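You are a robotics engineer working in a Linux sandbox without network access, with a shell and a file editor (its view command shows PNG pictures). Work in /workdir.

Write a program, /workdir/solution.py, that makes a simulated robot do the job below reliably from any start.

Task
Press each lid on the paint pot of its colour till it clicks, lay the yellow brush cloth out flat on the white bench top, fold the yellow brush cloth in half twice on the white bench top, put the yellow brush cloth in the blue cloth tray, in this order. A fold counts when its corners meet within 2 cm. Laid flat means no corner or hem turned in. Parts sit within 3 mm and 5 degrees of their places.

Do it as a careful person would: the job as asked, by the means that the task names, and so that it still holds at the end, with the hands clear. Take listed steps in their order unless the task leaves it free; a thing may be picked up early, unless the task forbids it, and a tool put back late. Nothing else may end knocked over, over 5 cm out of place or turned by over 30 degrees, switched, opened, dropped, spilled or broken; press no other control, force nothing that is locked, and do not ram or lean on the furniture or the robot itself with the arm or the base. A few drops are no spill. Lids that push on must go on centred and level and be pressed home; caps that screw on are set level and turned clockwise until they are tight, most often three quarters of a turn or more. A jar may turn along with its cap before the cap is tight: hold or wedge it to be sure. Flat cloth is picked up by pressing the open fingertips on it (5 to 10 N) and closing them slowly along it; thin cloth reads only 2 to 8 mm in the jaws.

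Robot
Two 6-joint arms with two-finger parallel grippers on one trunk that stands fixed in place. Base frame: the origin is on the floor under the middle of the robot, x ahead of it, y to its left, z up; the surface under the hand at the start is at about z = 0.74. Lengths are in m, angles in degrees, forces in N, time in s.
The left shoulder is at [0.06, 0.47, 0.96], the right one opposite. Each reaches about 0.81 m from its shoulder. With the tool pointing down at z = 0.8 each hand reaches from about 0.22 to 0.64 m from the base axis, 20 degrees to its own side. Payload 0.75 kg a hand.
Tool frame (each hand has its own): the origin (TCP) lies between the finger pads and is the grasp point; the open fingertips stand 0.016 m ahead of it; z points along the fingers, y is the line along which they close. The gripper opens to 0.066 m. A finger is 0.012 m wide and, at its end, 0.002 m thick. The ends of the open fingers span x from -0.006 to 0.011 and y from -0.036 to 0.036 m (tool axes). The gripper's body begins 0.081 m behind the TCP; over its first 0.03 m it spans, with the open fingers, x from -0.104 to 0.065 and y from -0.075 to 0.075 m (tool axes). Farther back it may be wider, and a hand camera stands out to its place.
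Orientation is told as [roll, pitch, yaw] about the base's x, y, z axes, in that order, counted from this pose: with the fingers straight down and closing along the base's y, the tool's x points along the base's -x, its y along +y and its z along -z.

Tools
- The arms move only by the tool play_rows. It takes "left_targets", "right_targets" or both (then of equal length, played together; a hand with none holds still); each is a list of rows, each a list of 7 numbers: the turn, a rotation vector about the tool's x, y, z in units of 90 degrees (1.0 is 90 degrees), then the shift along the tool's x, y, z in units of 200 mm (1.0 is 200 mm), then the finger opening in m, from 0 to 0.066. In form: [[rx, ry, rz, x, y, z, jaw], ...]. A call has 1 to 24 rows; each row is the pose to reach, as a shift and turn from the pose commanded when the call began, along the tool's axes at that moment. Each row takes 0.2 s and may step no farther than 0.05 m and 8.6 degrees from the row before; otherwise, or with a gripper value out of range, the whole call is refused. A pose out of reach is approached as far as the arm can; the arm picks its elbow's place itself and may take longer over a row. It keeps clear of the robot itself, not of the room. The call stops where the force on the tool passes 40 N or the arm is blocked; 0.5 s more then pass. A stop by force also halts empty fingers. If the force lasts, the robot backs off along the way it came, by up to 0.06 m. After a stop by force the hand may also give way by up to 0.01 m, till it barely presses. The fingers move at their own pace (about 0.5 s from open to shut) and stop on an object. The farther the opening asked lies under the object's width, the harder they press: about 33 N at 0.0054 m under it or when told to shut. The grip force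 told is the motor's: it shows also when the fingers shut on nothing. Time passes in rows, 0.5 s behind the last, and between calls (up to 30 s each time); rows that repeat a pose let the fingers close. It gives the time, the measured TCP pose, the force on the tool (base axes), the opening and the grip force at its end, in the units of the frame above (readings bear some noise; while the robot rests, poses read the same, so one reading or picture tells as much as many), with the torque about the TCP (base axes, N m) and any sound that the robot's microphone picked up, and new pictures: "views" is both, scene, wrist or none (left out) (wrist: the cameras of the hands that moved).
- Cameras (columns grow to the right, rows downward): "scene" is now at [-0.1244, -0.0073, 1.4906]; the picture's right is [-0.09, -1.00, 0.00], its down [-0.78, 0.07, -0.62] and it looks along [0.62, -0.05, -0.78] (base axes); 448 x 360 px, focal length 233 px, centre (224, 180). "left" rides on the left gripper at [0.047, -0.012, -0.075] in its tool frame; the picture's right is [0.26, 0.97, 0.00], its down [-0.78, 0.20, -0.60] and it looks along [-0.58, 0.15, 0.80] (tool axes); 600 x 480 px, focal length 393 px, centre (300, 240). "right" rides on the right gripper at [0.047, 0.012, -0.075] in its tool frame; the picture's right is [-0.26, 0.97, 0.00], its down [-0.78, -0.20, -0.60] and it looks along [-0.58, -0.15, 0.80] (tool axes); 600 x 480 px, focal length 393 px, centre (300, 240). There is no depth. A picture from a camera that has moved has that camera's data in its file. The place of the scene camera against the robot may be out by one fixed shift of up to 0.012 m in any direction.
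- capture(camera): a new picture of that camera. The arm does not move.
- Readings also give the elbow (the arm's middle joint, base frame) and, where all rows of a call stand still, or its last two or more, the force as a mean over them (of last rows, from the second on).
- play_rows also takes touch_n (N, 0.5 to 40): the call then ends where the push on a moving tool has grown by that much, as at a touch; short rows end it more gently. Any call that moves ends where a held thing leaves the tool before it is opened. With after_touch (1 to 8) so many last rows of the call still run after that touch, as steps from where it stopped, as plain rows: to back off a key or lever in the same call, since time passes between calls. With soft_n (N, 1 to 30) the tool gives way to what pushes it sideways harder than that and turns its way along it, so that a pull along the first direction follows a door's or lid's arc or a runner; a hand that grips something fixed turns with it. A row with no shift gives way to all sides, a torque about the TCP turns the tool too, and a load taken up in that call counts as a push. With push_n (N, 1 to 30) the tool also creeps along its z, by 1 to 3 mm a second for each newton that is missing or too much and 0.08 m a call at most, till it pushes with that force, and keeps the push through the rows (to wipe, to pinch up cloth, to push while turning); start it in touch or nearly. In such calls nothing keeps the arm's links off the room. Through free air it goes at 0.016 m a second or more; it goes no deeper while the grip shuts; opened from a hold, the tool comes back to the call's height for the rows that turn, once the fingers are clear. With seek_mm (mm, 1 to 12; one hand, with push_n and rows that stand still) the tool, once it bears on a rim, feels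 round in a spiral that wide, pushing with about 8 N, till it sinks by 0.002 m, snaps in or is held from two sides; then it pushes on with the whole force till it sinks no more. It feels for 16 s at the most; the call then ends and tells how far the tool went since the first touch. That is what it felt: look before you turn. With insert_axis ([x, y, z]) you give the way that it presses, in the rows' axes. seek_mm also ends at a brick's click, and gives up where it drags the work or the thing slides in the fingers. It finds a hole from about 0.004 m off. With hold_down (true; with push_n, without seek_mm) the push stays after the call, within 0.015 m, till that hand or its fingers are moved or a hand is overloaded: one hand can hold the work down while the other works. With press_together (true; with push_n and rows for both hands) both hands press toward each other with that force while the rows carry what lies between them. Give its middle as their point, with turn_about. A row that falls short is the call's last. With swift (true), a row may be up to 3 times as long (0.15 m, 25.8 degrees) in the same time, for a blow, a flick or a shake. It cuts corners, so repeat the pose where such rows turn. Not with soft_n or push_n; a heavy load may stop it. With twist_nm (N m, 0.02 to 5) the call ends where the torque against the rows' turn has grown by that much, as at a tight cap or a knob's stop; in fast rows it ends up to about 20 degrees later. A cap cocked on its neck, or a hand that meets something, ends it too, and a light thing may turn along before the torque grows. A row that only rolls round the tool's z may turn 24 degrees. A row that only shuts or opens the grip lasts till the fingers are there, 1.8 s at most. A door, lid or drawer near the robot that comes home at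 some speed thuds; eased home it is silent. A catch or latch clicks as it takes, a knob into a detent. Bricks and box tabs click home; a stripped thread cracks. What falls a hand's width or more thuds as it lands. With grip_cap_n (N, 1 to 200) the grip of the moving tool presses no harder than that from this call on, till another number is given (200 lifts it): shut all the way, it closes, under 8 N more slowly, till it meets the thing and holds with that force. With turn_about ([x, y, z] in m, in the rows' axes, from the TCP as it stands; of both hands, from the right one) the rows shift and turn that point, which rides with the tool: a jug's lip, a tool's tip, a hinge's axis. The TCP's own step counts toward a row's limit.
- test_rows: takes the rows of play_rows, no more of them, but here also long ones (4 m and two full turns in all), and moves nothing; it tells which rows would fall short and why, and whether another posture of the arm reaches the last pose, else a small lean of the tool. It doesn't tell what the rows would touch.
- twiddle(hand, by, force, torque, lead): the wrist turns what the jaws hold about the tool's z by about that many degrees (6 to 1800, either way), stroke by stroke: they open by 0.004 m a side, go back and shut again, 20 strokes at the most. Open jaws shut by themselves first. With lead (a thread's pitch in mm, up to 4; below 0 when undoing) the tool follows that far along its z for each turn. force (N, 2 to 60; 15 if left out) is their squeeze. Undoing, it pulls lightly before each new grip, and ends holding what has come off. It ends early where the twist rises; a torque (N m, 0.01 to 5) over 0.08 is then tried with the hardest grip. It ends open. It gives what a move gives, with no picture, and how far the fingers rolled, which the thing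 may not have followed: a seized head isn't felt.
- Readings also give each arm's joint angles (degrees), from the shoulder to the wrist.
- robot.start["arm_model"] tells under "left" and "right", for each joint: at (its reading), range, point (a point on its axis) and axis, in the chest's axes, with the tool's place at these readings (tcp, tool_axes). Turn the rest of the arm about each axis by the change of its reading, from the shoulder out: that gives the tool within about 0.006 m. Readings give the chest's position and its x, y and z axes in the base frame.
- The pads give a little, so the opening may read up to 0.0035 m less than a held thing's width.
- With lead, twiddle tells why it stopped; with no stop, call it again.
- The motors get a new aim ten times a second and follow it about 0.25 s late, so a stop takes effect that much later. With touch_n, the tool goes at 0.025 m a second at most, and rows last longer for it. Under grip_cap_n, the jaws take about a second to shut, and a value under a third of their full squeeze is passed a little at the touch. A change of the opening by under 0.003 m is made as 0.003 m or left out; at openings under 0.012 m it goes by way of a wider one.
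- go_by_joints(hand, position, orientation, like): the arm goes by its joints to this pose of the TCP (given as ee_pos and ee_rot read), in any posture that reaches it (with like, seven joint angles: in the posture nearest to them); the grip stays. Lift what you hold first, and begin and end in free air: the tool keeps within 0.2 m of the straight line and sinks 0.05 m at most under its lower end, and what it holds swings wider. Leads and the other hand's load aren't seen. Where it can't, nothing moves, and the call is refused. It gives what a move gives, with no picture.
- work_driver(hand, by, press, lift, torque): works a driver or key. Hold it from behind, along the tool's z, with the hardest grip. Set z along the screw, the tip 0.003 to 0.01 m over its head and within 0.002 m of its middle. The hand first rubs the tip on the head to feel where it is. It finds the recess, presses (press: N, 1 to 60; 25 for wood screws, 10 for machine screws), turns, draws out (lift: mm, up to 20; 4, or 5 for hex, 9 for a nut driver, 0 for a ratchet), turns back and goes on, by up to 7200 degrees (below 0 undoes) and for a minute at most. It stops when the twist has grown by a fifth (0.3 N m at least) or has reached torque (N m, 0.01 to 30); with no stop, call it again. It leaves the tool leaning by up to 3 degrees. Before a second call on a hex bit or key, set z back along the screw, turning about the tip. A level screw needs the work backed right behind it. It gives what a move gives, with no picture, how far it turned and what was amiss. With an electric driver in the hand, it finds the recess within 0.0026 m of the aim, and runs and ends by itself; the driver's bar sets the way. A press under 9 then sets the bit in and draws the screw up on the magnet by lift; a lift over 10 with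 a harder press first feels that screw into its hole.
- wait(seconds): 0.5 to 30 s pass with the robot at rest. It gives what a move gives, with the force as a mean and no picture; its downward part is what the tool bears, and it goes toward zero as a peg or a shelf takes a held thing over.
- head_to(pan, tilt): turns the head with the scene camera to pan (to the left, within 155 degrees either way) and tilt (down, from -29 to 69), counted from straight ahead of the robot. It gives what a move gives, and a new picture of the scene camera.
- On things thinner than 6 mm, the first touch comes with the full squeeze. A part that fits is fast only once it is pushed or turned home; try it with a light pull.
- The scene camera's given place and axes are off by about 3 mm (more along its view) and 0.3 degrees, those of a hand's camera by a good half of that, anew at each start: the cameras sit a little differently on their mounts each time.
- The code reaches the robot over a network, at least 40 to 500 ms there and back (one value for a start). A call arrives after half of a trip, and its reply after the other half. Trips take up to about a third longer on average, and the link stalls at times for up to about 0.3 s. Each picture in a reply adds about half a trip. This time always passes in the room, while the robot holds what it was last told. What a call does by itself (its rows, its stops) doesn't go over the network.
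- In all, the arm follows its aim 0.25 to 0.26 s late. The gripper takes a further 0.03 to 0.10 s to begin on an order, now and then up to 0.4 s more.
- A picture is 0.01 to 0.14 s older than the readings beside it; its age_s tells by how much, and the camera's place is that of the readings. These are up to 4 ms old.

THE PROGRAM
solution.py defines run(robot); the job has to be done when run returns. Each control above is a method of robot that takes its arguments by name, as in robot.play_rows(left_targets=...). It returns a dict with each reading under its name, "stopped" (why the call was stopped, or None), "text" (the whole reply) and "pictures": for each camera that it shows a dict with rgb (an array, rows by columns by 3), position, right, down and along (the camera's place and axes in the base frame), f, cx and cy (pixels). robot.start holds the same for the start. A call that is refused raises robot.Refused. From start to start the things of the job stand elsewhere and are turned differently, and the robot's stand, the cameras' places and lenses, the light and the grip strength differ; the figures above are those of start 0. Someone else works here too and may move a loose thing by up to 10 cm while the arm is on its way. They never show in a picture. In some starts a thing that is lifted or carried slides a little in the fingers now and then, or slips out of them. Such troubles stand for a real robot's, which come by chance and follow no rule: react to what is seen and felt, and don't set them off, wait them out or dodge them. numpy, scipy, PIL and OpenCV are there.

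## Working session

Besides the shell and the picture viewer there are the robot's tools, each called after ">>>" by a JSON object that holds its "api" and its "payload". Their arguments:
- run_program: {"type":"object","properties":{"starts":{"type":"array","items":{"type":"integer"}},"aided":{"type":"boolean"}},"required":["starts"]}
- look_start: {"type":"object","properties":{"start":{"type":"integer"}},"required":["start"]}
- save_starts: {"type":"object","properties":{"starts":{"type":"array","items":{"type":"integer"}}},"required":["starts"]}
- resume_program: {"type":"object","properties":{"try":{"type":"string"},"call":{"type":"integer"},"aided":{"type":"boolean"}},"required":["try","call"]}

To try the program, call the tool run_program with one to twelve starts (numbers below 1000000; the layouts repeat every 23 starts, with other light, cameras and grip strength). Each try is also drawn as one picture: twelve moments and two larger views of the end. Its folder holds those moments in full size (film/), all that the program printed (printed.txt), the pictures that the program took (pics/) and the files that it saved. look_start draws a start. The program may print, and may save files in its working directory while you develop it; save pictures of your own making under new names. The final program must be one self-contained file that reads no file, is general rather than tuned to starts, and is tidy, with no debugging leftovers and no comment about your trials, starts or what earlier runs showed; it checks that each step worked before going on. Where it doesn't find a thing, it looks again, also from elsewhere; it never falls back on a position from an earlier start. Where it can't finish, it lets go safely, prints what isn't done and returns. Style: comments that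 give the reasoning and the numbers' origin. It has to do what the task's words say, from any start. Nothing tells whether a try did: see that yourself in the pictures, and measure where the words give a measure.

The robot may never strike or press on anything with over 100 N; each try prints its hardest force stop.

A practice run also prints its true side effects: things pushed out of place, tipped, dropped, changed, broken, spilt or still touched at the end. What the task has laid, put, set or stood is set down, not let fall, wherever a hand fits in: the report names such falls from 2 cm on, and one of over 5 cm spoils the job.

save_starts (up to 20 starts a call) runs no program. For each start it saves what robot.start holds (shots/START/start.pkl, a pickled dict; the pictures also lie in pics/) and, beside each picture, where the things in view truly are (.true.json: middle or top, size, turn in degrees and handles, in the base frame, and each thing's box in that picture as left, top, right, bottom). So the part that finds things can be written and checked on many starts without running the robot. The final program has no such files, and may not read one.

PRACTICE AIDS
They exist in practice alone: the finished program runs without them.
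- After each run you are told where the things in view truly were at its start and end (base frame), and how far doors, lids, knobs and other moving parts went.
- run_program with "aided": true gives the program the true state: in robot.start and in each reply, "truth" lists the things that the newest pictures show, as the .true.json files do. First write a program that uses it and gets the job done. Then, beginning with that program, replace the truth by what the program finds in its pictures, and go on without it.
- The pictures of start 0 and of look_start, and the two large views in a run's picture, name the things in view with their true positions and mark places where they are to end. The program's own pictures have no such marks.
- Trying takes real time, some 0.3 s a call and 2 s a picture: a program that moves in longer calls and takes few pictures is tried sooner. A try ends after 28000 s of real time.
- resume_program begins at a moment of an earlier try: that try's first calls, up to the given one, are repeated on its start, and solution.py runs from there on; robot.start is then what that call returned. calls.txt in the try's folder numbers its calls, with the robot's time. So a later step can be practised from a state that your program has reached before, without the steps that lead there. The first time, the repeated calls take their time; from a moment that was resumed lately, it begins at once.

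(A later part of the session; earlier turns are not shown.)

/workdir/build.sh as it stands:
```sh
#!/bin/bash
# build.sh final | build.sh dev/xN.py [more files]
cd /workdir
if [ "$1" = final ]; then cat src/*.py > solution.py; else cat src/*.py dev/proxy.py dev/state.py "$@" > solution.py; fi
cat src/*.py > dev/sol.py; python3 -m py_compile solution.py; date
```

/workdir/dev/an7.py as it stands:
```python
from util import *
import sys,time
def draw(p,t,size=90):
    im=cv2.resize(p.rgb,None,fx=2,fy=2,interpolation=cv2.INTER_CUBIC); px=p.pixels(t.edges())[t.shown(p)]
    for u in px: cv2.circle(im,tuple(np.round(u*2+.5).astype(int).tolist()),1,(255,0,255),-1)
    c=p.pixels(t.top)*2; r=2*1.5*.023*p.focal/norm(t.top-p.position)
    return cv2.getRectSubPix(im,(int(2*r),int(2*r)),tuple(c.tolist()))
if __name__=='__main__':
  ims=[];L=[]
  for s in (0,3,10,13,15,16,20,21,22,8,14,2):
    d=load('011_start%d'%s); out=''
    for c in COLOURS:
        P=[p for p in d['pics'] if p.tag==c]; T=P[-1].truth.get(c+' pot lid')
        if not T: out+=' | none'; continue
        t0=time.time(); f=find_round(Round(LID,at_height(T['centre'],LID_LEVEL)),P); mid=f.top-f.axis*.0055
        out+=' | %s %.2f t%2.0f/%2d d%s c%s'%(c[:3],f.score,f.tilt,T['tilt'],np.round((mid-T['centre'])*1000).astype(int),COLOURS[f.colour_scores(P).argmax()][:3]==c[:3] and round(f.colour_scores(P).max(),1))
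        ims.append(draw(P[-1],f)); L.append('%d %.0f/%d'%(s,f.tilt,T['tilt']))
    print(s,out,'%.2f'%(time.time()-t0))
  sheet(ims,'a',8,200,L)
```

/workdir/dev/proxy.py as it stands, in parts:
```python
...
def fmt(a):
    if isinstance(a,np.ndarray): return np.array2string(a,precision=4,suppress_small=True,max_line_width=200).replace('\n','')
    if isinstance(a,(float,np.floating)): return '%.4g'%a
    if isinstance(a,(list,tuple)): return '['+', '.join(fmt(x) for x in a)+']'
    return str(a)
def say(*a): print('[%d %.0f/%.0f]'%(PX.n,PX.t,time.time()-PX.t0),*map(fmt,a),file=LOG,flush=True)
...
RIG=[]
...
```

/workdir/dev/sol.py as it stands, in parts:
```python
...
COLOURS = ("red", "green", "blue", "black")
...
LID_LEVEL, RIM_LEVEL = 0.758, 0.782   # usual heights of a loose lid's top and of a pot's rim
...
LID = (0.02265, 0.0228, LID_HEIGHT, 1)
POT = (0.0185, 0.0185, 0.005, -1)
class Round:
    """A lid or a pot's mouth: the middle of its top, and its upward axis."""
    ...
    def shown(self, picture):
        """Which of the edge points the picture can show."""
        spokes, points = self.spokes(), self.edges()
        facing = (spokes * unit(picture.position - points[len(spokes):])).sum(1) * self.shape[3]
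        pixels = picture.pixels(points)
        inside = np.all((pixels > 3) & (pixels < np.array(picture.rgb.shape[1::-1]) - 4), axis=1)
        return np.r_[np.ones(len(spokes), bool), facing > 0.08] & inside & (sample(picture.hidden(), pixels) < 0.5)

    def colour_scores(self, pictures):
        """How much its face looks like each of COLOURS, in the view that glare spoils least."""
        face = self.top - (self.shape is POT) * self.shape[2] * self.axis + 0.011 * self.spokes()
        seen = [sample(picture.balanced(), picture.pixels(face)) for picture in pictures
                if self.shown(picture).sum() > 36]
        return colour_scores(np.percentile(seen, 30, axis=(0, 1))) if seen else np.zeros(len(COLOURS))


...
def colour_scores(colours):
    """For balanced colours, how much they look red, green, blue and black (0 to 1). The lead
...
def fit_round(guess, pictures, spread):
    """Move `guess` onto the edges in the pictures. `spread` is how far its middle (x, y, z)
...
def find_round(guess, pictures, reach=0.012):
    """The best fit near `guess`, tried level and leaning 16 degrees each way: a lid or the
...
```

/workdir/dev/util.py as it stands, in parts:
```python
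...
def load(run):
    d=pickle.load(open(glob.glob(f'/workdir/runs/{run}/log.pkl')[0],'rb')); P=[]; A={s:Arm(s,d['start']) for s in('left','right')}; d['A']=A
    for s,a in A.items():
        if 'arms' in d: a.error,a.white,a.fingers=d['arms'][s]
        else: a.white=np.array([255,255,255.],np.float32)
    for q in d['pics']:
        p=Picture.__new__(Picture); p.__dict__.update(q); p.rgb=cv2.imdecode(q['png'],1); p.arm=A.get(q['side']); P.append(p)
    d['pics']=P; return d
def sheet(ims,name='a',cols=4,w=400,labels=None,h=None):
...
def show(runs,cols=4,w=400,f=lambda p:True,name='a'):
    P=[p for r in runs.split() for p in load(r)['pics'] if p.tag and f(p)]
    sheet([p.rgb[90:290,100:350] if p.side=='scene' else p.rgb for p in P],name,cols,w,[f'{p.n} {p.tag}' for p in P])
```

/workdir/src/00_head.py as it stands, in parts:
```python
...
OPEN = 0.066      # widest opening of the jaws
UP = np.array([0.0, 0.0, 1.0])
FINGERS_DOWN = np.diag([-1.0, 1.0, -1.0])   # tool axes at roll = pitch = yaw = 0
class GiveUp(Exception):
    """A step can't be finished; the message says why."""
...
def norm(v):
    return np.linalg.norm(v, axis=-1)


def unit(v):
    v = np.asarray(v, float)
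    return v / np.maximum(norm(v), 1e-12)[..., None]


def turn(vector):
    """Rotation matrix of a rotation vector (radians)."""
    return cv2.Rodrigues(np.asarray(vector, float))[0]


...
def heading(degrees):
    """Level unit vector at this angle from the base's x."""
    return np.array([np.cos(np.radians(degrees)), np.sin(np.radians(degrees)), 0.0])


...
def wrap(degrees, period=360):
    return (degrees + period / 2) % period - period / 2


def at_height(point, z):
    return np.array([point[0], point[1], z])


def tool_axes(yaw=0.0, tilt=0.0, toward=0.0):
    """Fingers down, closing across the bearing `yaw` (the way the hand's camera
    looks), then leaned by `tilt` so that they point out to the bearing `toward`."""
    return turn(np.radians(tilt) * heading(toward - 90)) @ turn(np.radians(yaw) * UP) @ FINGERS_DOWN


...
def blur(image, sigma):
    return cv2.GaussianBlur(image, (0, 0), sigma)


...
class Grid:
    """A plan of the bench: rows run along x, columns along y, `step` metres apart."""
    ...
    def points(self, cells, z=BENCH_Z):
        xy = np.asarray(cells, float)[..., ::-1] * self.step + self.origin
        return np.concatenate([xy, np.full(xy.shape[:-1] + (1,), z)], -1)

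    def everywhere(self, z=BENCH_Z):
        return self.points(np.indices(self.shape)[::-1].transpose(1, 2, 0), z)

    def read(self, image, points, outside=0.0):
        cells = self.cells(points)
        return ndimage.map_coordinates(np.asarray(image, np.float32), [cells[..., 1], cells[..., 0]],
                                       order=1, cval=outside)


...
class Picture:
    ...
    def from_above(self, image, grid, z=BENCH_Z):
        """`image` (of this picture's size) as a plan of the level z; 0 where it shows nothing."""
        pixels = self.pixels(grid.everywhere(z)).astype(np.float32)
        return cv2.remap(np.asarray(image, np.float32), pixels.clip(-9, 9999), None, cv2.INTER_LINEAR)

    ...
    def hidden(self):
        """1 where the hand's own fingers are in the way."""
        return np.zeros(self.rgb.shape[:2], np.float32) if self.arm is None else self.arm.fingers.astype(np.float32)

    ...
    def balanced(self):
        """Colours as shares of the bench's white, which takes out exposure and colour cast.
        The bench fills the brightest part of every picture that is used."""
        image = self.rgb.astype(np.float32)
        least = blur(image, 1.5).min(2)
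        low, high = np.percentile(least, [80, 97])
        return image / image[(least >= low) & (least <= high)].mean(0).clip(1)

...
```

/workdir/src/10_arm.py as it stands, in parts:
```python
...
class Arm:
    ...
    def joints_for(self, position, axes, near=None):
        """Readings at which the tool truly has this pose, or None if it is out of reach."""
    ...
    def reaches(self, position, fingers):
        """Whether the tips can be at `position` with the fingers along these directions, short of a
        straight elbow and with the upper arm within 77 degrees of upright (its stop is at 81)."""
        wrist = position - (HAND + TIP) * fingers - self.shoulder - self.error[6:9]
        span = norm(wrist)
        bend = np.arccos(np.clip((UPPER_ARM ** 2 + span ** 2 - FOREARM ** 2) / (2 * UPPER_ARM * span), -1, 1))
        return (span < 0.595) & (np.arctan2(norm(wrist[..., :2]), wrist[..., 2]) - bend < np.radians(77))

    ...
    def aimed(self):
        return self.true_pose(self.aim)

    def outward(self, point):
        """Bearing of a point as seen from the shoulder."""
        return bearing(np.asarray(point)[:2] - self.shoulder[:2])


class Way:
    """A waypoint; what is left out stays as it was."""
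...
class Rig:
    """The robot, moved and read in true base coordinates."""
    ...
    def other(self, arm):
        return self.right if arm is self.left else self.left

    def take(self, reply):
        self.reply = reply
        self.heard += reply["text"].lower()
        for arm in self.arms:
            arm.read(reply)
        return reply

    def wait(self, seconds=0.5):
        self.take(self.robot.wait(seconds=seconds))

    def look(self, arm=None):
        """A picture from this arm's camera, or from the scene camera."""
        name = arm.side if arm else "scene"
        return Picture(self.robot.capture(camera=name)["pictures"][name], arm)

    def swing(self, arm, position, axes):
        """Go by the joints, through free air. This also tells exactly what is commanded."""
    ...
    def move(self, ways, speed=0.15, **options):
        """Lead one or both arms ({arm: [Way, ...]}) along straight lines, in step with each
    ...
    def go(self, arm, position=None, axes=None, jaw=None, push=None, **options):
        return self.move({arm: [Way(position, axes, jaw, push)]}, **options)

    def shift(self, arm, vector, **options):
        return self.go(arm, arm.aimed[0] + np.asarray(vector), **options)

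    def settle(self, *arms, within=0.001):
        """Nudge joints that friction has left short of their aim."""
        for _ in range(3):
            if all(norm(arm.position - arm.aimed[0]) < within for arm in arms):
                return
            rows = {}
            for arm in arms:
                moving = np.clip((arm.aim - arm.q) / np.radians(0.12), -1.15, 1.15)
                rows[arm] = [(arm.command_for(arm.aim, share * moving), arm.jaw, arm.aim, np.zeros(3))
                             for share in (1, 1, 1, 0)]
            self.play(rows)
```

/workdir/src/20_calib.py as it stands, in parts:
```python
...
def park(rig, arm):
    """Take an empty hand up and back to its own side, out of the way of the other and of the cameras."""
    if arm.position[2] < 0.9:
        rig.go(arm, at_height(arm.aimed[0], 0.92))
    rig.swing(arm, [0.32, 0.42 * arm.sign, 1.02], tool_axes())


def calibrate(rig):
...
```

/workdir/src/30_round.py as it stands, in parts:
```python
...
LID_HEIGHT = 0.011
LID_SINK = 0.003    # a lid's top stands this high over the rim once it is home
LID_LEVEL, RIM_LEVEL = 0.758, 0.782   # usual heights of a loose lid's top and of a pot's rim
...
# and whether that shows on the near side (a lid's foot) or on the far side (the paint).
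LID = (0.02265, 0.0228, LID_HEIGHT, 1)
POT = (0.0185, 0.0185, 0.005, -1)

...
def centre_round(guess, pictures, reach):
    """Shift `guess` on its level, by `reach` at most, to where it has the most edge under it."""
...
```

View /workdir/dev/a.png

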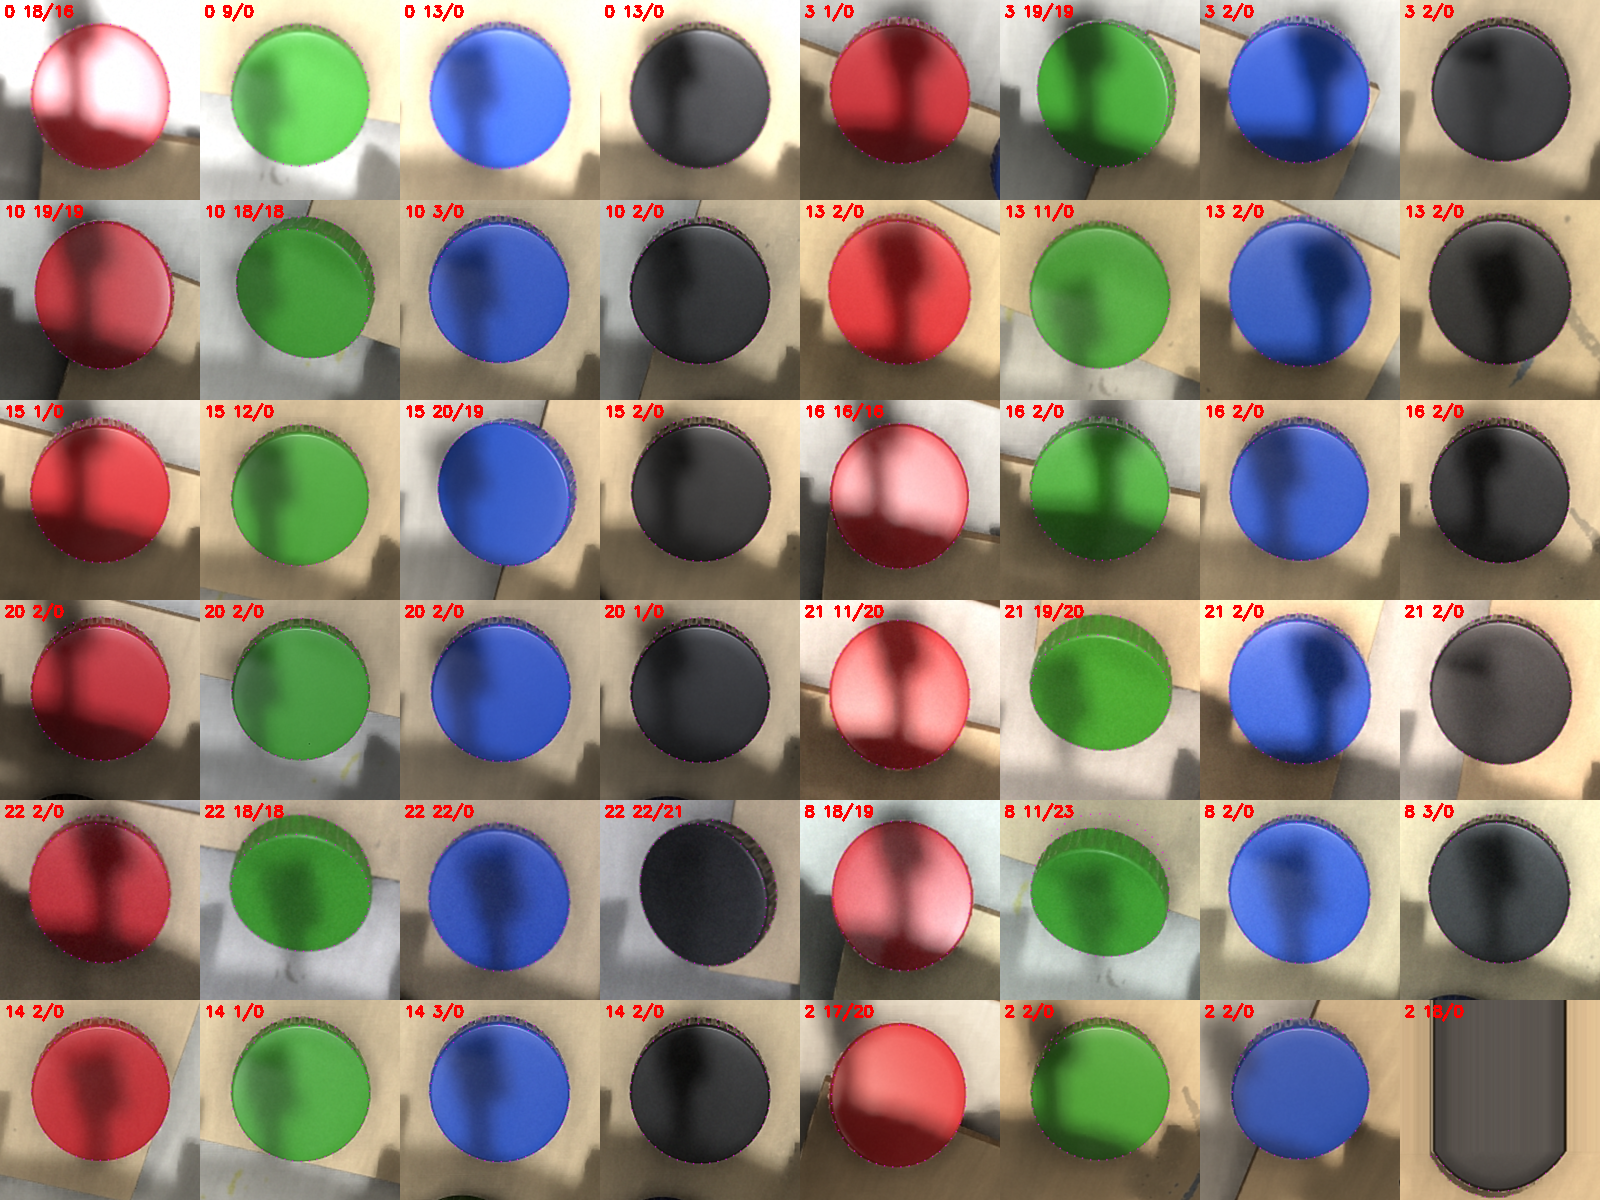

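```bash
cd /workdir/dev; cat > an8.py <<'EOF'
from an7 import *
ims=[];L=[]
ORDER=['blue','green','red','black']
for s in (0,3,10,13,15,16,20,21,22,8,14,2):
    d=load('011_start%d'%s); out=''
    def ang(p,x): v=unit(p.position-x); return np.degrees(np.arccos(v[2]))
    for c in COLOURS:
        P=[p for p in d['pics'] if p.tag==c]; T=P[-1].truth.get(c+' pot lid')
        if not T: out+=' | none'; continue
        g=Round(LID,at_height(T['centre'],LID_LEVEL))
        Q=sorted([p for p in d['pics'][17:] if g.shown(p).sum()>62 and 30<ang(p,g.top)<55],key=lambda p:norm(p.position-g.top))[:2]
        f=find_round(g,P[-1:]+Q); mid=f.top-f.axis*.0055
        out+=' | %d %.2f t%2.0f/%2d d%s'%(len(Q),f.score,f.tilt,T['tilt'],np.round((mid-T['centre'])*1000).astype(int))
    print(s,out); out=''
    S=[p.truth['paint pot strip'] for p in d['pics'] if 'paint pot strip' in p.truth][-1]; F=[]
    for k in range(4):
        c=np.array(S['centre'])+heading(S['yaw'])*.0595*(k-1.5); g=Round(POT,at_height(c,RIM_LEVEL))
        P=[p for p in d['pics'] if p.tag=='pots'][k:k+1]+[p for p in d['pics'] if p.tag=='strip']
        f=find_round(g,P); F.append(f.top)
        out+=' | %.2f t%2.0f/%2d z%.4f %s'%(f.score,f.tilt,S['tilt'],f.top[2],COLOURS[f.colour_scores(P).argmax()]==ORDER[k] and round(f.colour_scores(P).max(),1))
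        ims.append(draw(P[0],f)); L.append('%d %.0f/%d'%(s,f.tilt,S['tilt']))
    print('    pots',out,np.round(norm(np.diff(F,axis=0))*1000,1))
sheet(ims,'a',8,200,L)
EOF
python3 an8.py
```

```text
0  | 0 0.81 t11/16 d[4 0 2] | 2 0.67 t 0/ 0 d[6 0 0] | 2 0.70 t 0/ 0 d[ 5 -1  0] | 2 0.68 t 4/ 0 d[5 0 1]
    pots  | 0.52 t 4/ 4 z0.7796 0.6 | 0.57 t 0/ 4 z0.7792 0.5 | 0.58 t 1/ 4 z0.7834 1.0 | 0.63 t 1/ 4 z0.7876 1.0 [61.1 59.9 60. ]
3  | 2 0.78 t 1/ 0 d[-3  0  1] | 1 0.73 t19/19 d[-3  0 -1] | 2 0.74 t 1/ 0 d[-3  0  0] | 2 0.78 t 3/ 0 d[-4  0  1]
    pots  | 0.78 t 3/ 0 z0.7825 1.0 | 0.73 t 2/ 0 z0.7824 1.0 | 0.71 t 2/ 0 z0.7820 1.0 | 0.72 t 3/ 0 z0.7846 1.0 [60.2 59.7 61.4]
10  | 1 0.80 t19/19 d[1 1 0] | 2 0.76 t18/18 d[ 3  0 -1] | 2 0.82 t 0/ 0 d[1 1 0] | 2 0.81 t 1/ 0 d[1 0 0]
    pots  | 0.80 t 3/ 0 z0.7826 1.0 | 0.77 t 2/ 0 z0.7821 1.0 | 0.76 t 2/ 0 z0.7819 1.0 | 0.73 t 2/ 0 z0.7822 0.9 [59.9 59.8 60.2]
13  | 1 0.75 t 3/ 0 d[-4  4  1] | 2 0.74 t 0/ 0 d[-2  4  0] | 2 0.77 t 2/ 0 d[-4  4  0] | 2 0.78 t 1/ 0 d[-3  4  0]
    pots  | 0.76 t 3/ 0 z0.7824 1.0 | 0.67 t 3/ 0 z0.7822 1.0 | 0.70 t 3/ 0 z0.7817 1.0 | 0.70 t 4/ 0 z0.7845 1.0 [59.9 59.8 61.5]
15  | 0 0.82 t 1/ 0 d[ 3 -3  1] | 2 0.78 t 1/ 0 d[ 2 -3  1] | 1 0.77 t19/19 d[ 3 -3 -1] | 2 0.80 t 1/ 0 d[ 3 -3  1]
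    pots  | 0.73 t19/17 z0.7807 1.0 | 0.78 t19/17 z0.7798 1.0 | 0.70 t20/17 z0.7808 1.0 | 0.70 t19/17 z0.7810 0.9 [59.5 60.6 60.3]
16  | 0 0.88 t12/16 d[-1  0  2] | 2 0.80 t 1/ 0 d[-1 -1  0] | 2 0.81 t 1/ 0 d[-2 -1  1] | 2 0.83 t 2/ 0 d[-1 -1  1]
    pots  | 0.67 t16/13 z0.7803 1.0 | 0.73 t16/13 z0.7805 1.0 | 0.75 t15/13 z0.7810 1.0 | 0.79 t15/13 z0.7815 1.0 [60.  60.3 60.2]
20  | 1 0.83 t 3/ 0 d[1 0 0] | 2 0.82 t 0/ 0 d[ 1 -1  0] | 2 0.80 t 1/ 0 d[1 0 0] | 2 0.84 t 0/ 0 d[ 1 -1  0]
    pots  | 0.75 t 2/ 0 z0.7818 1.0 | 0.75 t 2/ 0 z0.7824 1.0 | 0.78 t 2/ 0 z0.7822 1.0 | 0.83 t 3/ 0 z0.7827 1.0 [59.7 60.  60. ]
21  | 1 0.77 t19/20 d[-4  3 -1] | 2 0.71 t19/20 d[-1  2 -1] | 1 0.80 t 1/ 0 d[-4  3  0] | 1 0.81 t 2/ 0 d[-2  2  0]
    pots  | 0.37 t11/ 0 z0.7807 1.0 | 0.70 t 3/ 0 z0.7821 1.0 | 0.71 t 3/ 0 z0.7815 1.0 | 0.69 t 4/ 0 z0.7841 1.0 [50.4 59.8 61.4]
22  | 0 0.79 t 3/ 0 d[-7  0  1] | 2 0.66 t18/18 d[-5  0 -1] | 2 0.73 t 3/ 0 d[-6 -1  0] | 2 0.73 t22/21 d[-6 -1 -1]
    pots  | 0.68 t17/13 z0.7817 1.0 | 0.69 t15/13 z0.7803 1.0 | 0.69 t15/13 z0.7792 1.0 | 0.74 t16/13 z0.7786 1.0 [60.6 60.2 59.8]
8  | 1 0.78 t19/19 d[-5  2 -1] | 2 0.46 t16/23 d[-4  3 -1] | 2 0.81 t 1/ 0 d[-5  1  0] | 2 0.81 t 0/ 0 d[-4  2  0]
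    pots  | 0.70 t 2/ 0 z0.7824 1.0 | 0.72 t 2/ 0 z0.7824 1.0 | 0.71 t 2/ 0 z0.7828 1.0 | 0.80 t 3/ 0 z0.7831 0.9 [60.3 59.8 59.9]
14  | 2 0.82 t 1/ 0 d[2 0 0] | 2 0.82 t 0/ 0 d[2 0 0] | 2 0.84 t 1/ 0 d[2 0 0] | 0 0.90 t 2/ 0 d[2 0 1]
    pots  | 0.82 t 3/ 0 z0.7829 1.0 | 0.74 t 2/ 0 z0.7824 0.6 | 0.76 t 2/ 0 z0.7824 1.0 | 0.73 t 2/ 0 z0.7824 0.9 [59.9 60.1 60.1]
2  | 0 0.84 t18/20 d[10 -2  0] | 2 0.77 t 1/ 0 d[10 -2  1] | 1 0.80 t 1/ 0 d[10 -1  1] | 2 0.55 t 1/ 0 d[10 -2  0]
    pots  | 0.71 t 2/ 0 z0.7826 1.0 | 0.74 t 2/ 0 z0.7822 0.4 | 0.75 t 2/ 0 z0.7826 1.0 | 0.82 t 3/ 0 z0.7826 0.9 [60.8 59.7 60.1]
```

View /workdir/dev/a.png

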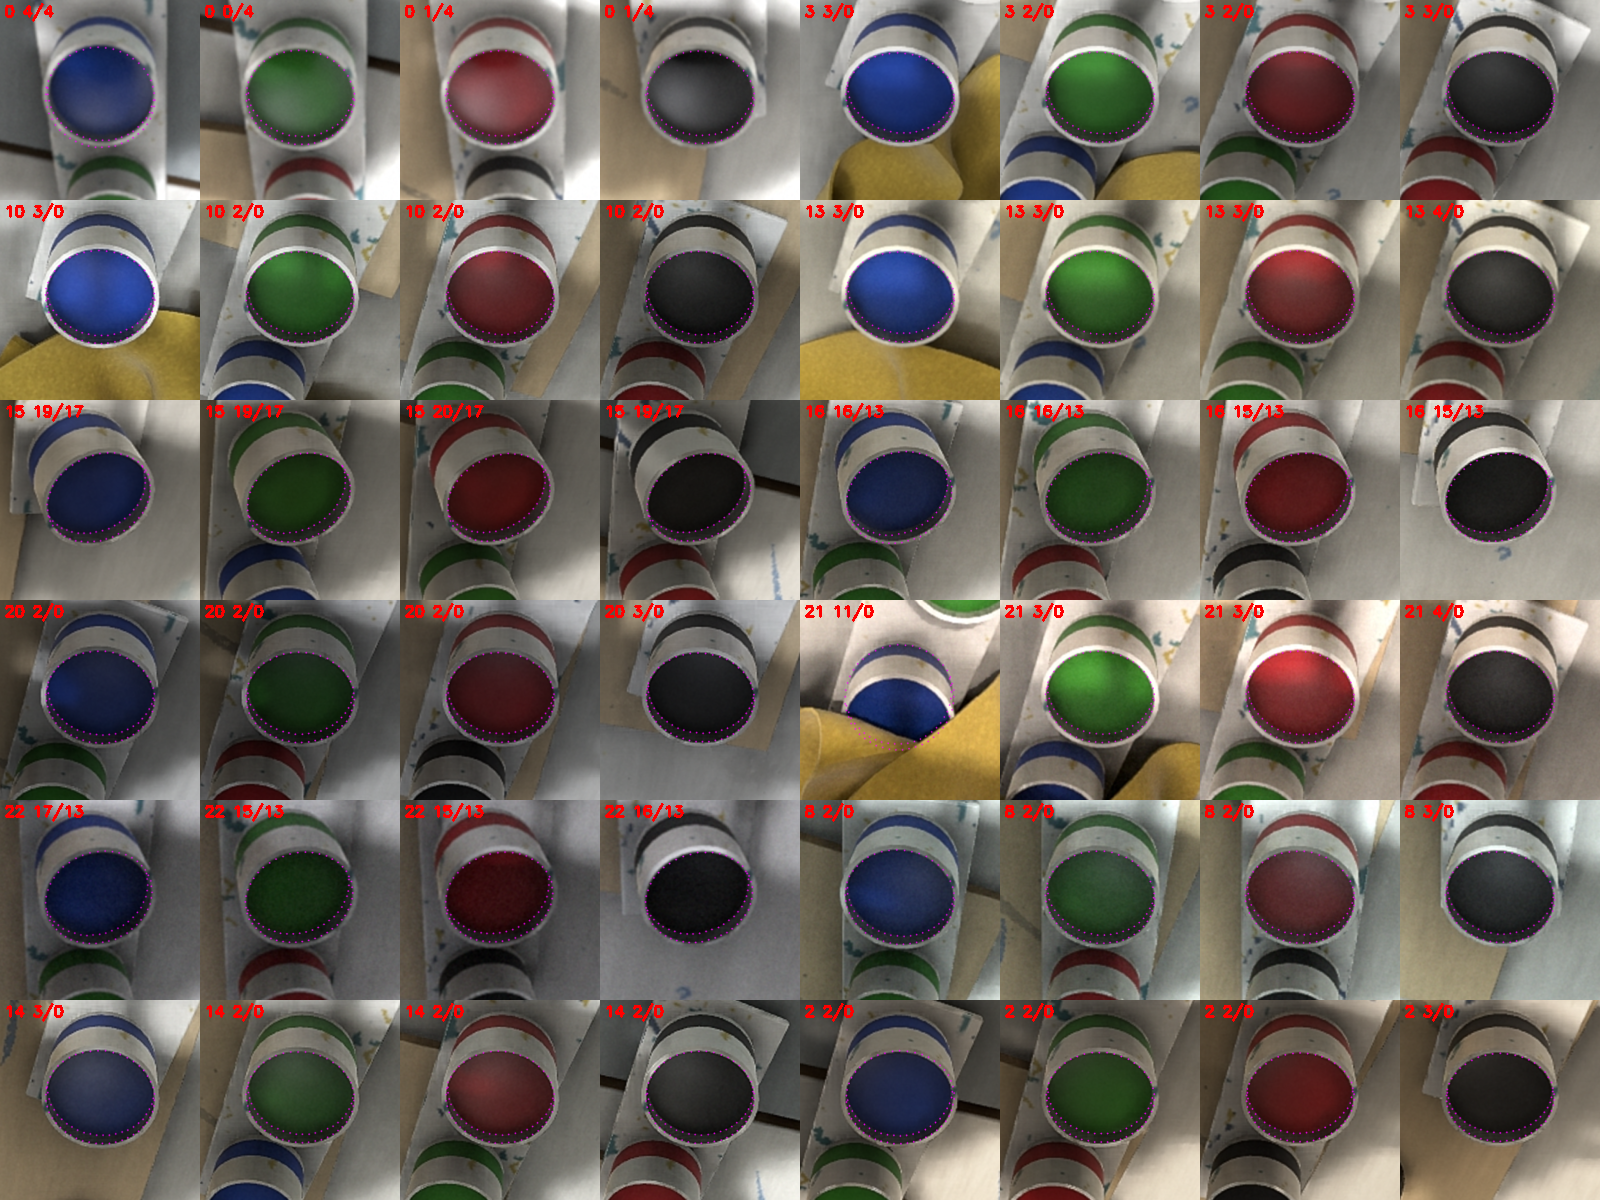

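```bash
cd /workdir/dev; cat > an9.py <<'EOF'
from an7 import *
cases=[];lids=[]
def ang(p,x): v=unit(p.position-x); return np.degrees(np.arccos(v[2]))
for s in (3,10,13,20,8,14,2):
    d=load('011_start%d'%s)
    S=[p.truth['paint pot strip'] for p in d['pics'] if 'paint pot strip' in p.truth][-1]
    for k in range(4):
        c=np.array(S['centre'])+heading(S['yaw'])*.06*(k-1.5); g=Round(POT,at_height(c,RIM_LEVEL))
        P=[p for p in d['pics'] if p.tag=='pots'][k:k+1]+[p for p in d['pics'] if p.tag=='strip']
        cases.append((find_round(g,P),P))
    for c in COLOURS[:3]:
        P=[p for p in d['pics'] if p.tag==c]; T=P[-1].truth.get(c+' pot lid')
        if T['tilt']: continue
        g=Round(LID,at_height(T['centre'],LID_LEVEL)); Q=sorted([p for p in d['pics'][17:] if g.shown(p).sum()>62 and 30<ang(p,g.top)<55],key=lambda p:norm(p.position-g.top))[:2]
        lids.append((find_round(g,P[-1:]+Q),P[-1:]+Q))
def test(C,shape):
    F=[fit_round(Round(shape,f.top),P,[.01,.01,.004,.2,.2]) for f,P in C]; G=[fit_round(Round(shape,f.top),P[:1],[.01,.01,.004,.2,.2]) for f,P in C]
    print(shape,'score %.3f tilt %.1f z %.4f sd %.4f | single tilt %.1f dz %.4f'%(np.mean([f.score for f in F]),np.mean([f.tilt for f in F]),np.median([f.top[2] for f in F]),np.std([f.top[2] for f in F]),np.mean([f.tilt for f in G]),np.median([g.top[2]-f.top[2] for f,g in zip(F,G)])))
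for r in (.0185,.0188,.0191):
  for r2 in (r,r-.0004):
    for dep in (.003,.004,.005): test(cases,(r,round(r2,4),dep,-1))
for r,r2,h in ((.02265,.0228,.011),(.0228,.0228,.011),(.0228,.023,.011),(.0226,.0226,.011),(.0228,.023,.0105),(.0228,.0228,.0105),(.0228,.0228,.01)): test(lids,(r,r2,h,1))
EOF
python3 an9.py
```

```text
(0.0185, 0.0185, 0.003, -1) score 0.727 tilt 2.9 z 0.7839 sd 0.0007 | single tilt 4.4 dz -0.0008
(0.0185, 0.0185, 0.004, -1) score 0.724 tilt 3.6 z 0.7838 sd 0.0009 | single tilt 4.4 dz -0.0011
(0.0185, 0.0185, 0.005, -1) score 0.746 tilt 2.5 z 0.7824 sd 0.0007 | single tilt 2.0 dz -0.0010
(0.0185, 0.0181, 0.003, -1) score 0.721 tilt 3.7 z 0.7841 sd 0.0008 | single tilt 4.5 dz -0.0011
(0.0185, 0.0181, 0.004, -1) score 0.726 tilt 3.0 z 0.7824 sd 0.0009 | single tilt 3.5 dz -0.0008
(0.0185, 0.0181, 0.005, -1) score 0.727 tilt 2.1 z 0.7826 sd 0.0007 | single tilt 0.9 dz -0.0012
(0.0188, 0.0188, 0.003, -1) score 0.666 tilt 2.5 z 0.7832 sd 0.0011 | single tilt 4.2 dz -0.0023
(0.0188, 0.0188, 0.004, -1) score 0.684 tilt 3.0 z 0.7837 sd 0.0011 | single tilt 4.8 dz -0.0026
(0.0188, 0.0188, 0.005, -1) score 0.702 tilt 3.7 z 0.7819 sd 0.0011 | single tilt 3.4 dz -0.0026
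(0.0188, 0.0184, 0.003, -1) score 0.693 tilt 2.2 z 0.7839 sd 0.0010 | single tilt 4.7 dz -0.0025
(0.0188, 0.0184, 0.004, -1) score 0.693 tilt 3.6 z 0.7820 sd 0.0012 | single tilt 4.6 dz -0.0025
(0.0188, 0.0184, 0.005, -1) score 0.697 tilt 3.3 z 0.7819 sd 0.0009 | single tilt 1.2 dz -0.0027
(0.0191, 0.0191, 0.003, -1) score 0.631 tilt 2.8 z 0.7826 sd 0.0010 | single tilt 3.9 dz -0.0039
(0.0191, 0.0191, 0.004, -1) score 0.672 tilt 1.6 z 0.7832 sd 0.0010 | single tilt 5.0 dz -0.0038
(0.0191, 0.0191, 0.005, -1) score 0.660 tilt 3.5 z 0.7823 sd 0.0014 | single tilt 4.6 dz -0.0044
(0.0191, 0.0187, 0.003, -1) score 0.684 tilt 1.2 z 0.7832 sd 0.0008 | single tilt 4.0 dz -0.0034
(0.0191, 0.0187, 0.004, -1) score 0.671 tilt 2.8 z 0.7831 sd 0.0012 | single tilt 5.2 dz -0.0046
(0.0191, 0.0187, 0.005, -1) score 0.659 tilt 4.1 z 0.7816 sd 0.0011 | single tilt 2.9 dz -0.0045
(0.02265, 0.0228, 0.011, 1) score 0.792 tilt 0.9 z 0.7597 sd 0.0004 | single tilt 2.1 dz 0.0007
(0.0228, 0.0228, 0.011, 1) score 0.801 tilt 1.2 z 0.7596 sd 0.0004 | single tilt 2.5 dz 0.0003
(0.0228, 0.023, 0.011, 1) score 0.780 tilt 1.1 z 0.7594 sd 0.0004 | single tilt 2.1 dz 0.0001
(0.0226, 0.0226, 0.011, 1) score 0.793 tilt 0.8 z 0.7600 sd 0.0004 | single tilt 2.3 dz 0.0012
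(0.0228, 0.023, 0.0105, 1) score 0.809 tilt 1.0 z 0.7594 sd 0.0004 | single tilt 2.3 dz 0.0002
(0.0228, 0.0228, 0.0105, 1) score 0.817 tilt 1.0 z 0.7596 sd 0.0004 | single tilt 2.5 dz 0.0005
(0.0228, 0.0228, 0.01, 1) score 0.821 tilt 0.8 z 0.7596 sd 0.0004 | single tilt 2.5 dz 0.0007
```

```bash
cd /workdir/dev; python3 - <<'EOF'
s=open('an9.py').read()
s=s[:s.index('for r in (.0185')]+'''
for r in (.0181,.0183):
  for r2 in (r,r+.0003):
    for dep in (.005,.0055,.006,.0065): test(cases,(r,round(r2,4),dep,-1))
'''
exec(s)
EOF
```

```text
(0.0181, 0.0181, 0.005, -1) score 0.773 tilt 1.0 z 0.7830 sd 0.0005 | single tilt 1.2 dz 0.0013
(0.0181, 0.0181, 0.0055, -1) score 0.774 tilt 0.8 z 0.7831 sd 0.0003 | single tilt 0.8 dz 0.0012
(0.0181, 0.0181, 0.006, -1) score 0.769 tilt 0.7 z 0.7832 sd 0.0003 | single tilt 0.4 dz 0.0010
(0.0181, 0.0181, 0.0065, -1) score 0.750 tilt 1.1 z 0.7832 sd 0.0003 | single tilt 1.0 dz 0.0005
(0.0181, 0.0184, 0.005, -1) score 0.777 tilt 1.3 z 0.7830 sd 0.0005 | single tilt 1.7 dz 0.0013
(0.0181, 0.0184, 0.0055, -1) score 0.787 tilt 1.0 z 0.7830 sd 0.0005 | single tilt 1.1 dz 0.0012
(0.0181, 0.0184, 0.006, -1) score 0.789 tilt 0.7 z 0.7831 sd 0.0003 | single tilt 0.7 dz 0.0009
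(0.0181, 0.0184, 0.0065, -1) score 0.785 tilt 0.7 z 0.7832 sd 0.0003 | single tilt 0.5 dz 0.0008
(0.0183, 0.0183, 0.005, -1) score 0.772 tilt 1.6 z 0.7828 sd 0.0006 | single tilt 1.3 dz 0.0000
(0.0183, 0.0183, 0.0055, -1) score 0.771 tilt 1.3 z 0.7829 sd 0.0006 | single tilt 0.8 dz -0.0001
(0.0183, 0.0183, 0.006, -1) score 0.762 tilt 0.9 z 0.7830 sd 0.0004 | single tilt 0.6 dz -0.0003
(0.0183, 0.0183, 0.0065, -1) score 0.749 tilt 0.7 z 0.7831 sd 0.0004 | single tilt 0.8 dz -0.0007
(0.0183, 0.0186, 0.005, -1) score 0.768 tilt 2.0 z 0.7828 sd 0.0007 | single tilt 3.0 dz 0.0002
(0.0183, 0.0186, 0.0055, -1) score 0.782 tilt 1.5 z 0.7828 sd 0.0006 | single tilt 1.2 dz -0.0002
(0.0183, 0.0186, 0.006, -1) score 0.782 tilt 1.3 z 0.7829 sd 0.0006 | single tilt 0.7 dz -0.0003
(0.0183, 0.0186, 0.0065, -1) score 0.777 tilt 0.8 z 0.7830 sd 0.0004 | single tilt 0.7 dz -0.0006
```

```bash
cd /workdir; python3 - <<'EOF'
s=open('src/30_round.py').read()
s=s.replace("LID = (0.02265, 0.0228, LID_HEIGHT, 1)\nPOT = (0.0185, 0.0185, 0.005, -1)","LID = (0.0228, 0.0228, 0.010, 1)\nPOT = (0.0182, 0.0184, 0.006, -1)")
s=s.replace("LID_SINK = 0.003 ","LID_SINK = 0.0035")
s+='''

LID_GRID = Grid(0.18, 0.72, -0.2, 0.6, 0.002)
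# Fingertips (x, y) and the way the camera looks: each place is seen from several sides,
# since glare can turn a lid white from one of them.
SURVEY = [((0.33, 0.54), -90), ((0.47, 0.50), -90), ((0.26, 0.34), 10), ((0.25, 0.14), -10),
          ((0.32, 0.03), 90), ((0.44, 0.07), 90)]


def survey(rig, arm, aside=0.0):
    """Find all lids and open pots: ({colour: lid}, {colour: pot})."""
    pictures = []
    rig.rise(arm, 0.9)
    for (x, y), yaw in SURVEY:
        try:
            rig.swing(arm, [x + abs(aside), y + aside, 0.98], tool_axes(yaw))
        except (GiveUp, rig.robot.Refused):
            continue
        rig.wait()
        pictures.append(rig.look(arm))
    return lids_and_pots(pictures)


def lids_and_pots(pictures):
    level = (LID_LEVEL + RIM_LEVEL - POT[2]) / 2
    total, weight = 0.0, 1e-3
    for picture in pictures:
        rays = unit(LID_GRID.everywhere(level) - picture.position)
        seen = (picture.from_above(1 - picture.hidden(), LID_GRID, level) > 0.99) * (-rays[..., 2:] - 0.5)[..., 0].clip(0)
        total = total + seen[..., None] * colour_scores(picture.from_above(picture.balanced(), LID_GRID, level))
        weight = weight + seen
    shares = total / weight[..., None]
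    lids, pots = {}, {}
    for index, colour in enumerate(COLOURS):
        # Spots of that colour about a lid wide; each is then tried as a lid and as a pot.
        spots = blur(shares[..., index], 4) - blur(shares[..., index], 16)
        peaks = np.argwhere((spots == ndimage.maximum_filter(spots, 21)) & (spots > 0.12))
        for cell in sorted(peaks, key=lambda cell: -spots[tuple(cell)])[:6]:
            fits = []
            for shape, z, found in ((LID, LID_LEVEL, lids), (POT, RIM_LEVEL, pots)):
                guess = Round(shape, LID_GRID.points(cell[::-1], z))
                views = sorted((picture for picture in pictures if guess.shown(picture).sum() > 40),
                               key=lambda picture: norm(picture.position - guess.top))[:3]
                if views:
                    fit = find_round(guess, views)
                    fits.append((fit, found, fit.colour_scores(views)[index]))
            if fits:
                fit, found, likeness = max(fits, key=lambda entry: entry[0].score)
                if fit.score > 0.5 and likeness > 0.2 and (colour not in found or fit.score > found[colour].score):
                    found[colour] = fit
    return lids, pots
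'''
open('src/30_round.py','w').write(s)
s=open('src/10_arm.py').read()
s=s.replace('''    def settle(self''','''    def rise(self, arm, height, **options):
        if arm.aimed[0][2] < height - 0.001:
            self.go(arm, at_height(arm.aimed[0], height), **options)

    def travel(self, arm, position, axes, height, jaw=None, speed=0.15):
        """Up to `height` at least, across, and down to `position`."""
        start = arm.aimed[0]
        return self.move({arm: [Way(at_height(start, max(height, start[2]))),
                                Way(at_height(position, max(height, position[2])), axes, jaw), Way(position)]}, speed)

    def settle(self''')
s=s.replace('''        self.heard += reply["text"].lower()''','''        self.heard += str(reply.get("heard", ""))''')
open('src/10_arm.py','w').write(s)
s=open('src/20_calib.py').read()
s=s.replace('''    if arm.position[2] < 0.9:
        rig.go(arm, at_height(arm.aimed[0], 0.92))
''','''    rig.rise(arm, 0.9)
''')
open('src/20_calib.py','w').write(s)
EOF
cat > src/40_lids.py <<'EOF'


# ---------------------------------------------------------------- the lids

OVER_POTS = 0.825    # fingertips this high clear the pots and the crumpled cloth
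GRIP_DEPTH = 0.0075  # the fingertips reach this far down a lid's 11 mm side
GOOD_FIT = 0.55      # a true lid or pot scores 0.6 to 0.9, anything else under 0.5


def upright_to(axis):
    """The shortest rotation that takes the vertical to `axis`."""
    across = np.cross(UP, axis)
    return turn(unit(across) * np.arcsin(min(norm(across), 1.0)))


def can_reach(arm, position, axes):
    return bool(arm.reaches(position, axes[:, 2])) and arm.joints_for(position, axes) is not None


def look_aslant(rig, arm, target, yaws, height=OVER_POTS):
    """A picture of `target` from 40 degrees off the vertical, where a lean shows well;
    looking along the first of `yaws` that the arm can."""
    for yaw in yaws:
        position, axes = target + 0.07 * UP - 0.09 * heading(yaw), tool_axes(yaw)
        if can_reach(arm, position, axes) and abs(wrap(yaw - arm.outward(position))) < 150:
            rig.travel(arm, position, axes, height, OPEN)
            return [rig.look(arm)]
    return []


def measure_lid(rig, arm, colour, guess):
    """The lid near `guess`, from two sides; None if it isn't there."""
    out = arm.outward(guess.top)
    pictures = look_aslant(rig, arm, guess.top, out + np.array([10, 40, 70, 100]))
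    pictures += look_aslant(rig, arm, guess.top, out - np.array([60, 40, 90, 20]))
    lid = find_round(Round(LID, guess.top), pictures) if pictures else guess
    return lid if pictures and lid.score > GOOD_FIT and is_colour(lid, pictures, colour) else None


def is_colour(thing, pictures, colour):
    """False if it clearly has another colour; glare may leave it with none."""
    scores = thing.colour_scores(pictures)
    return scores[COLOURS.index(colour)] >= scores[:3].max() or scores[:3].max() < 0.2


def placing_hold(arm, pot, others):
    """The yaw for setting a lid on this pot, with the fingers clear of its neighbours, and how
    the hand has to lean from the lid's axis (about the closing line) to reach that far."""
    out = arm.outward(pot.top)
    for lean in range(0, 41, 5):
        for yaw in sorted(out + np.arange(-100, 101, 10), key=lambda yaw: -finger_room(pot, yaw, others, 0.06)):
            hold = turn(np.radians(lean) * heading(-90))
            axes = upright_to(pot.axis) @ turn(np.radians(yaw) * UP) @ hold @ FINGERS_DOWN
            # The pot is looked at from 10 cm back, with the lid in hand.
            if all(can_reach(arm, pot.top + up * UP - back * heading(yaw), axes) for back, up in ((-0.008, 0), (0.1, 0.04))):
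                return yaw, hold
    raise GiveUp("a pot is out of reach")


def finger_room(thing, yaw, others, enough):
    """How far the open fingers round `thing` stay from the middles of the others."""
    fingers = thing.top + np.outer([-0.045, -0.03, 0.03, 0.045], heading(yaw + 90))
    return min([enough] + [norm((fingers - other.top)[:, :2]).min() for other in others
                           if norm((other.top - thing.top)[:2]) > 0.02])


def pick_lid(rig, arm, lid, hold, near_yaw, others):
    """Grip the lid square to its own axis and lift it a little. Returns whether it is held."""
    choices = sorted(near_yaw + np.arange(-90, 91, 10),
                     key=lambda yaw: abs(yaw - near_yaw) * 1e-5 - finger_room(lid, yaw, others, 0.04))
    for share, yaw in itertools.product((1, 0.5, 0), choices):
        axis = unit(UP + share * (lid.axis - UP))
        axes = upright_to(axis) @ turn(np.radians(yaw) * UP) @ hold @ FINGERS_DOWN
        if abs(wrap(yaw - arm.outward(lid.top))) < 150 and can_reach(arm, lid.top - GRIP_DEPTH * axis, axes):
            break
    else:
        raise GiveUp("a lid is out of reach")
    rig.travel(arm, lid.top + 0.03 * axis, axes, OVER_POTS, OPEN)
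    # A last look from right above: it may have been moved meanwhile.
    picture = rig.look(arm)
    lid = fit_round(centre_round(lid, [picture], 0.004), [picture], [0.004, 0.004, 0.0005, 0.02, 0.02])
    if lid.score < GOOD_FIT:
        return False
    rig.go(arm, lid.top + 0.006 * axis, jaw=0.06, speed=0.08)
    rig.settle(arm)
    rig.go(arm, lid.top - GRIP_DEPTH * axis, speed=0.04)
    # Closing 10 mm under its width gives the full squeeze.
    rig.move({arm: [Way(jaw=0.048), Way(jaw=0.035)]}, speed=0.05)
    if holds_lid(arm):
        rig.shift(arm, 0.015 * axis, speed=0.05)
    if not holds_lid(arm):
        let_go(rig, arm)
    return holds_lid(arm)


def holds_lid(arm):
    return arm.jaw < 0.04 and abs(arm.width - 2 * LID[0]) < 0.003


def let_go(rig, arm):
    rig.move({arm: [Way(jaw=0.05), Way(jaw=0.06), Way(arm.aimed[0] - 0.02 * arm.aimed[1][:, 2])]}, speed=0.05)


def lid_in_hand(picture, hold):
    """The held lid's top and axis, in the tool's axes from the fingertips; None if it doesn't show."""
    axis = picture.tool @ FINGERS_DOWN @ hold.T @ UP
    guess = Round(LID, picture.tip + GRIP_DEPTH * axis, axis)
    lid = fit_round(centre_round(guess, [picture], 0.005), [picture], [0.004, 0.004, 0.003, 0.1, 0.1])
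    if lid.score < GOOD_FIT + 0.05:
        lid = max(lid, find_round(guess, [picture]), key=lambda fit: fit.score)
    return (picture.tool.T @ (lid.top - picture.tip), picture.tool.T @ lid.axis) if lid.score > GOOD_FIT - 0.1 else None


def set_lid(rig, arm, colour, pot, yaw, hold):
    """Carry the held lid to its pot and leave it there. Returns the pot as measured, or None
    if the lid was lost or the pot wasn't where it had been."""
    axes = upright_to(pot.axis) @ turn(np.radians(yaw) * UP) @ hold @ FINGERS_DOWN
    pictures = []
    # From these places the camera sees the whole pot past the lid.
    for back, up in ((0.1, 0.04), (0.08, 0.022)):
        rig.travel(arm, pot.top + up * UP - back * heading(yaw), axes, pot.top[2] + 0.022, speed=0.1)
        if not holds_lid(arm):
            return None
        pictures.append(rig.look(arm))
    pot = find_round(Round(POT, pot.top), pictures)
    if pot.score < GOOD_FIT or not is_colour(pot, pictures, colour):
        return None
    # Aim, then look at the lid again just over the rim: it may have slid in the fingers.
    for gap in (0.008, 0.002):
        held = lid_in_hand(pictures[-1], hold)
        if held is None or not holds_lid(arm):
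            return None
        top, axis = held
        across = np.cross(axes @ axis, pot.axis)
        axes = turn(unit(across) * np.arcsin(norm(across))) @ axes
        seat = pot.top - axes @ top
        rig.go(arm, seat + (LID_HEIGHT + gap) * pot.axis, axes, speed=0.08)
        if gap > 0.005:
            pictures.append(rig.look(arm))
    rig.settle(arm, within=0.0005)
    # Stop 2 mm short of where it rests, so that it can't snap unheard between two calls.
    rig.go(arm, seat + (LID_SINK + 0.003) * pot.axis, speed=0.015)
    let_go(rig, arm)
    return pot


def press_lid(rig, arm, lid, yaw, force):
    """Press on the middle of the lid with the nearly shut fingertips, straight down, so that
    the strip doesn't slide. It is all one call, for only then is the snap reported."""
    rig.travel(arm, lid.top + 0.012 * UP, tool_axes(yaw), lid.top[2] + 0.02, 0.014, speed=0.1)
    rig.settle(arm)
    rig.go(arm, lid.top, speed=0.03)
    rig.move({arm: [Way(push=-force * UP), Way(), Way(), Way(push=-force / 2 * UP)]})
    rig.move({arm: [Way(push=0 * UP), Way(lid.top + 0.02 * UP)]}, speed=0.04)


def lid_on_pot(rig, arm, pot, yaw):
    """The lid that lies on this pot, or None."""
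    pictures = look_aslant(rig, arm, pot.top, yaw + np.array([0, 20, -20, 40, -40]))
    lid = find_round(Round(LID, pot.top + (LID_SINK + 0.003) * pot.axis), pictures, 0.008)
    return lid if lid.score > GOOD_FIT else None


def close_pot(rig, arm, colour, lid, pot, others):
    """One attempt. Returns whether the lid is home, and else the lid if it is known where it lies."""
    yaw, hold = placing_hold(arm, pot, others)
    lid = measure_lid(rig, arm, colour, lid)
    if lid is None or not pick_lid(rig, arm, lid, hold, yaw, others):
        return False, None
    home = arm.aimed
    rig.heard = ""
    pot = set_lid(rig, arm, colour, pot, yaw, hold)
    if pot is None:
        if holds_lid(arm):   # put it back before looking round
            rig.travel(arm, *home, RIM_LEVEL + 0.022, speed=0.1)
            rig.shift(arm, 0.0145 * home[1][:, 2], speed=0.03)
        let_go(rig, arm)
        return False, None
    # Such lids take about 15 N; the soft arm loses some 5 N as the lid sinks.
    for force in (28, 34, None):
        if "snap" in rig.heard:
            return True, None
        lid = lid_on_pot(rig, arm, pot, yaw)
        if lid is None or norm(np.cross(lid.top - pot.top, pot.axis)) > 0.009:
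            return False, lid
        if force:
            press_lid(rig, arm, lid, yaw, force)
    # No snap was heard. If it lies level and low after two such presses, it is home all the same.
    low = (lid.top - pot.top) @ pot.axis < LID_SINK + 0.0015
    return bool(low and lid.axis @ pot.axis > np.cos(np.radians(5))), lid


def close_pots(rig):
    arm = rig.left
    lids, pots = survey(rig, arm)
    for colour in COLOURS:
        for attempt in range(6):
            if colour in lids and colour in pots:
                done, lid = close_pot(rig, arm, colour, lids[colour], pots[colour], [*lids.values(), *pots.values()])
                if done:
                    del lids[colour]
                    break
                if lid is not None:
                    lids[colour] = lid
                    continue
            lids, found = survey(rig, arm, (0.0, -0.06, 0.04)[attempt % 3])
            pots.update(found)
        else:
            raise GiveUp(f"the {colour} lid isn't on its pot")
    park(rig, arm)
EOF
cat > dev/trace.py <<'EOF'
def short(r):
    if isinstance(r,Round): return '<%s top %s tilt %.0f s%.2f>'%('lid' if r.shape is LID else 'pot',fmt(r.top),r.tilt,r.score)
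    if isinstance(r,dict): return '{'+' '.join('%s:%s'%(getattr(k,'side',k),short(v)) for k,v in r.items())+'}'
    if isinstance(r,(tuple,list)): return '('+' '.join(short(x) for x in r[:8])+')'
    if isinstance(r,np.ndarray) and r.size>12: return 'arr'
    if isinstance(r,Arm): return r.side
    if isinstance(r,Picture): return 'pic%d'%r.n
    s=fmt(r); return '.' if s.startswith('<') else s
def trace(names,args=False):
    for name in names.split():
        def wrapf(f,name=name):
            def g(*a,**k):
                old=PX.__dict__.get('tag',''); PX.tag=name
                if args: say(name+'<-',short(a[1:]))
                r=f(*a,**k); PX.tag=old; say(name,'->',short(r)); return r
            return g
        globals()[name]=wrapf(globals()[name])
def truth_line(*names):
    try:
        RIG[0].look(); say('TRUTH',*[(n,PX.truth[n]['centre'],PX.truth[n].get('tilt')) for n in names if n in PX.truth])
    except Exception as e: say('no truth',e)
EOF
cat > dev/x9.py <<'EOF'
trace('survey measure_lid placing_hold pick_lid lid_in_hand set_lid lid_on_pot press_lid close_pot')
_lg=let_go
def let_go(rig,arm):
    say('   letgo miss',(arm.position-arm.aimed[0])*1000,'F',arm.force); _lg(rig,arm)
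def main(robot):
    rig=Rig(robot); calibrate(rig); say('calibrated'); close_pots(rig); print('LIDS DONE')
EOF
./build.sh dev/trace.py dev/x9.py
```

```text
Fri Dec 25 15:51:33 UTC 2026
```

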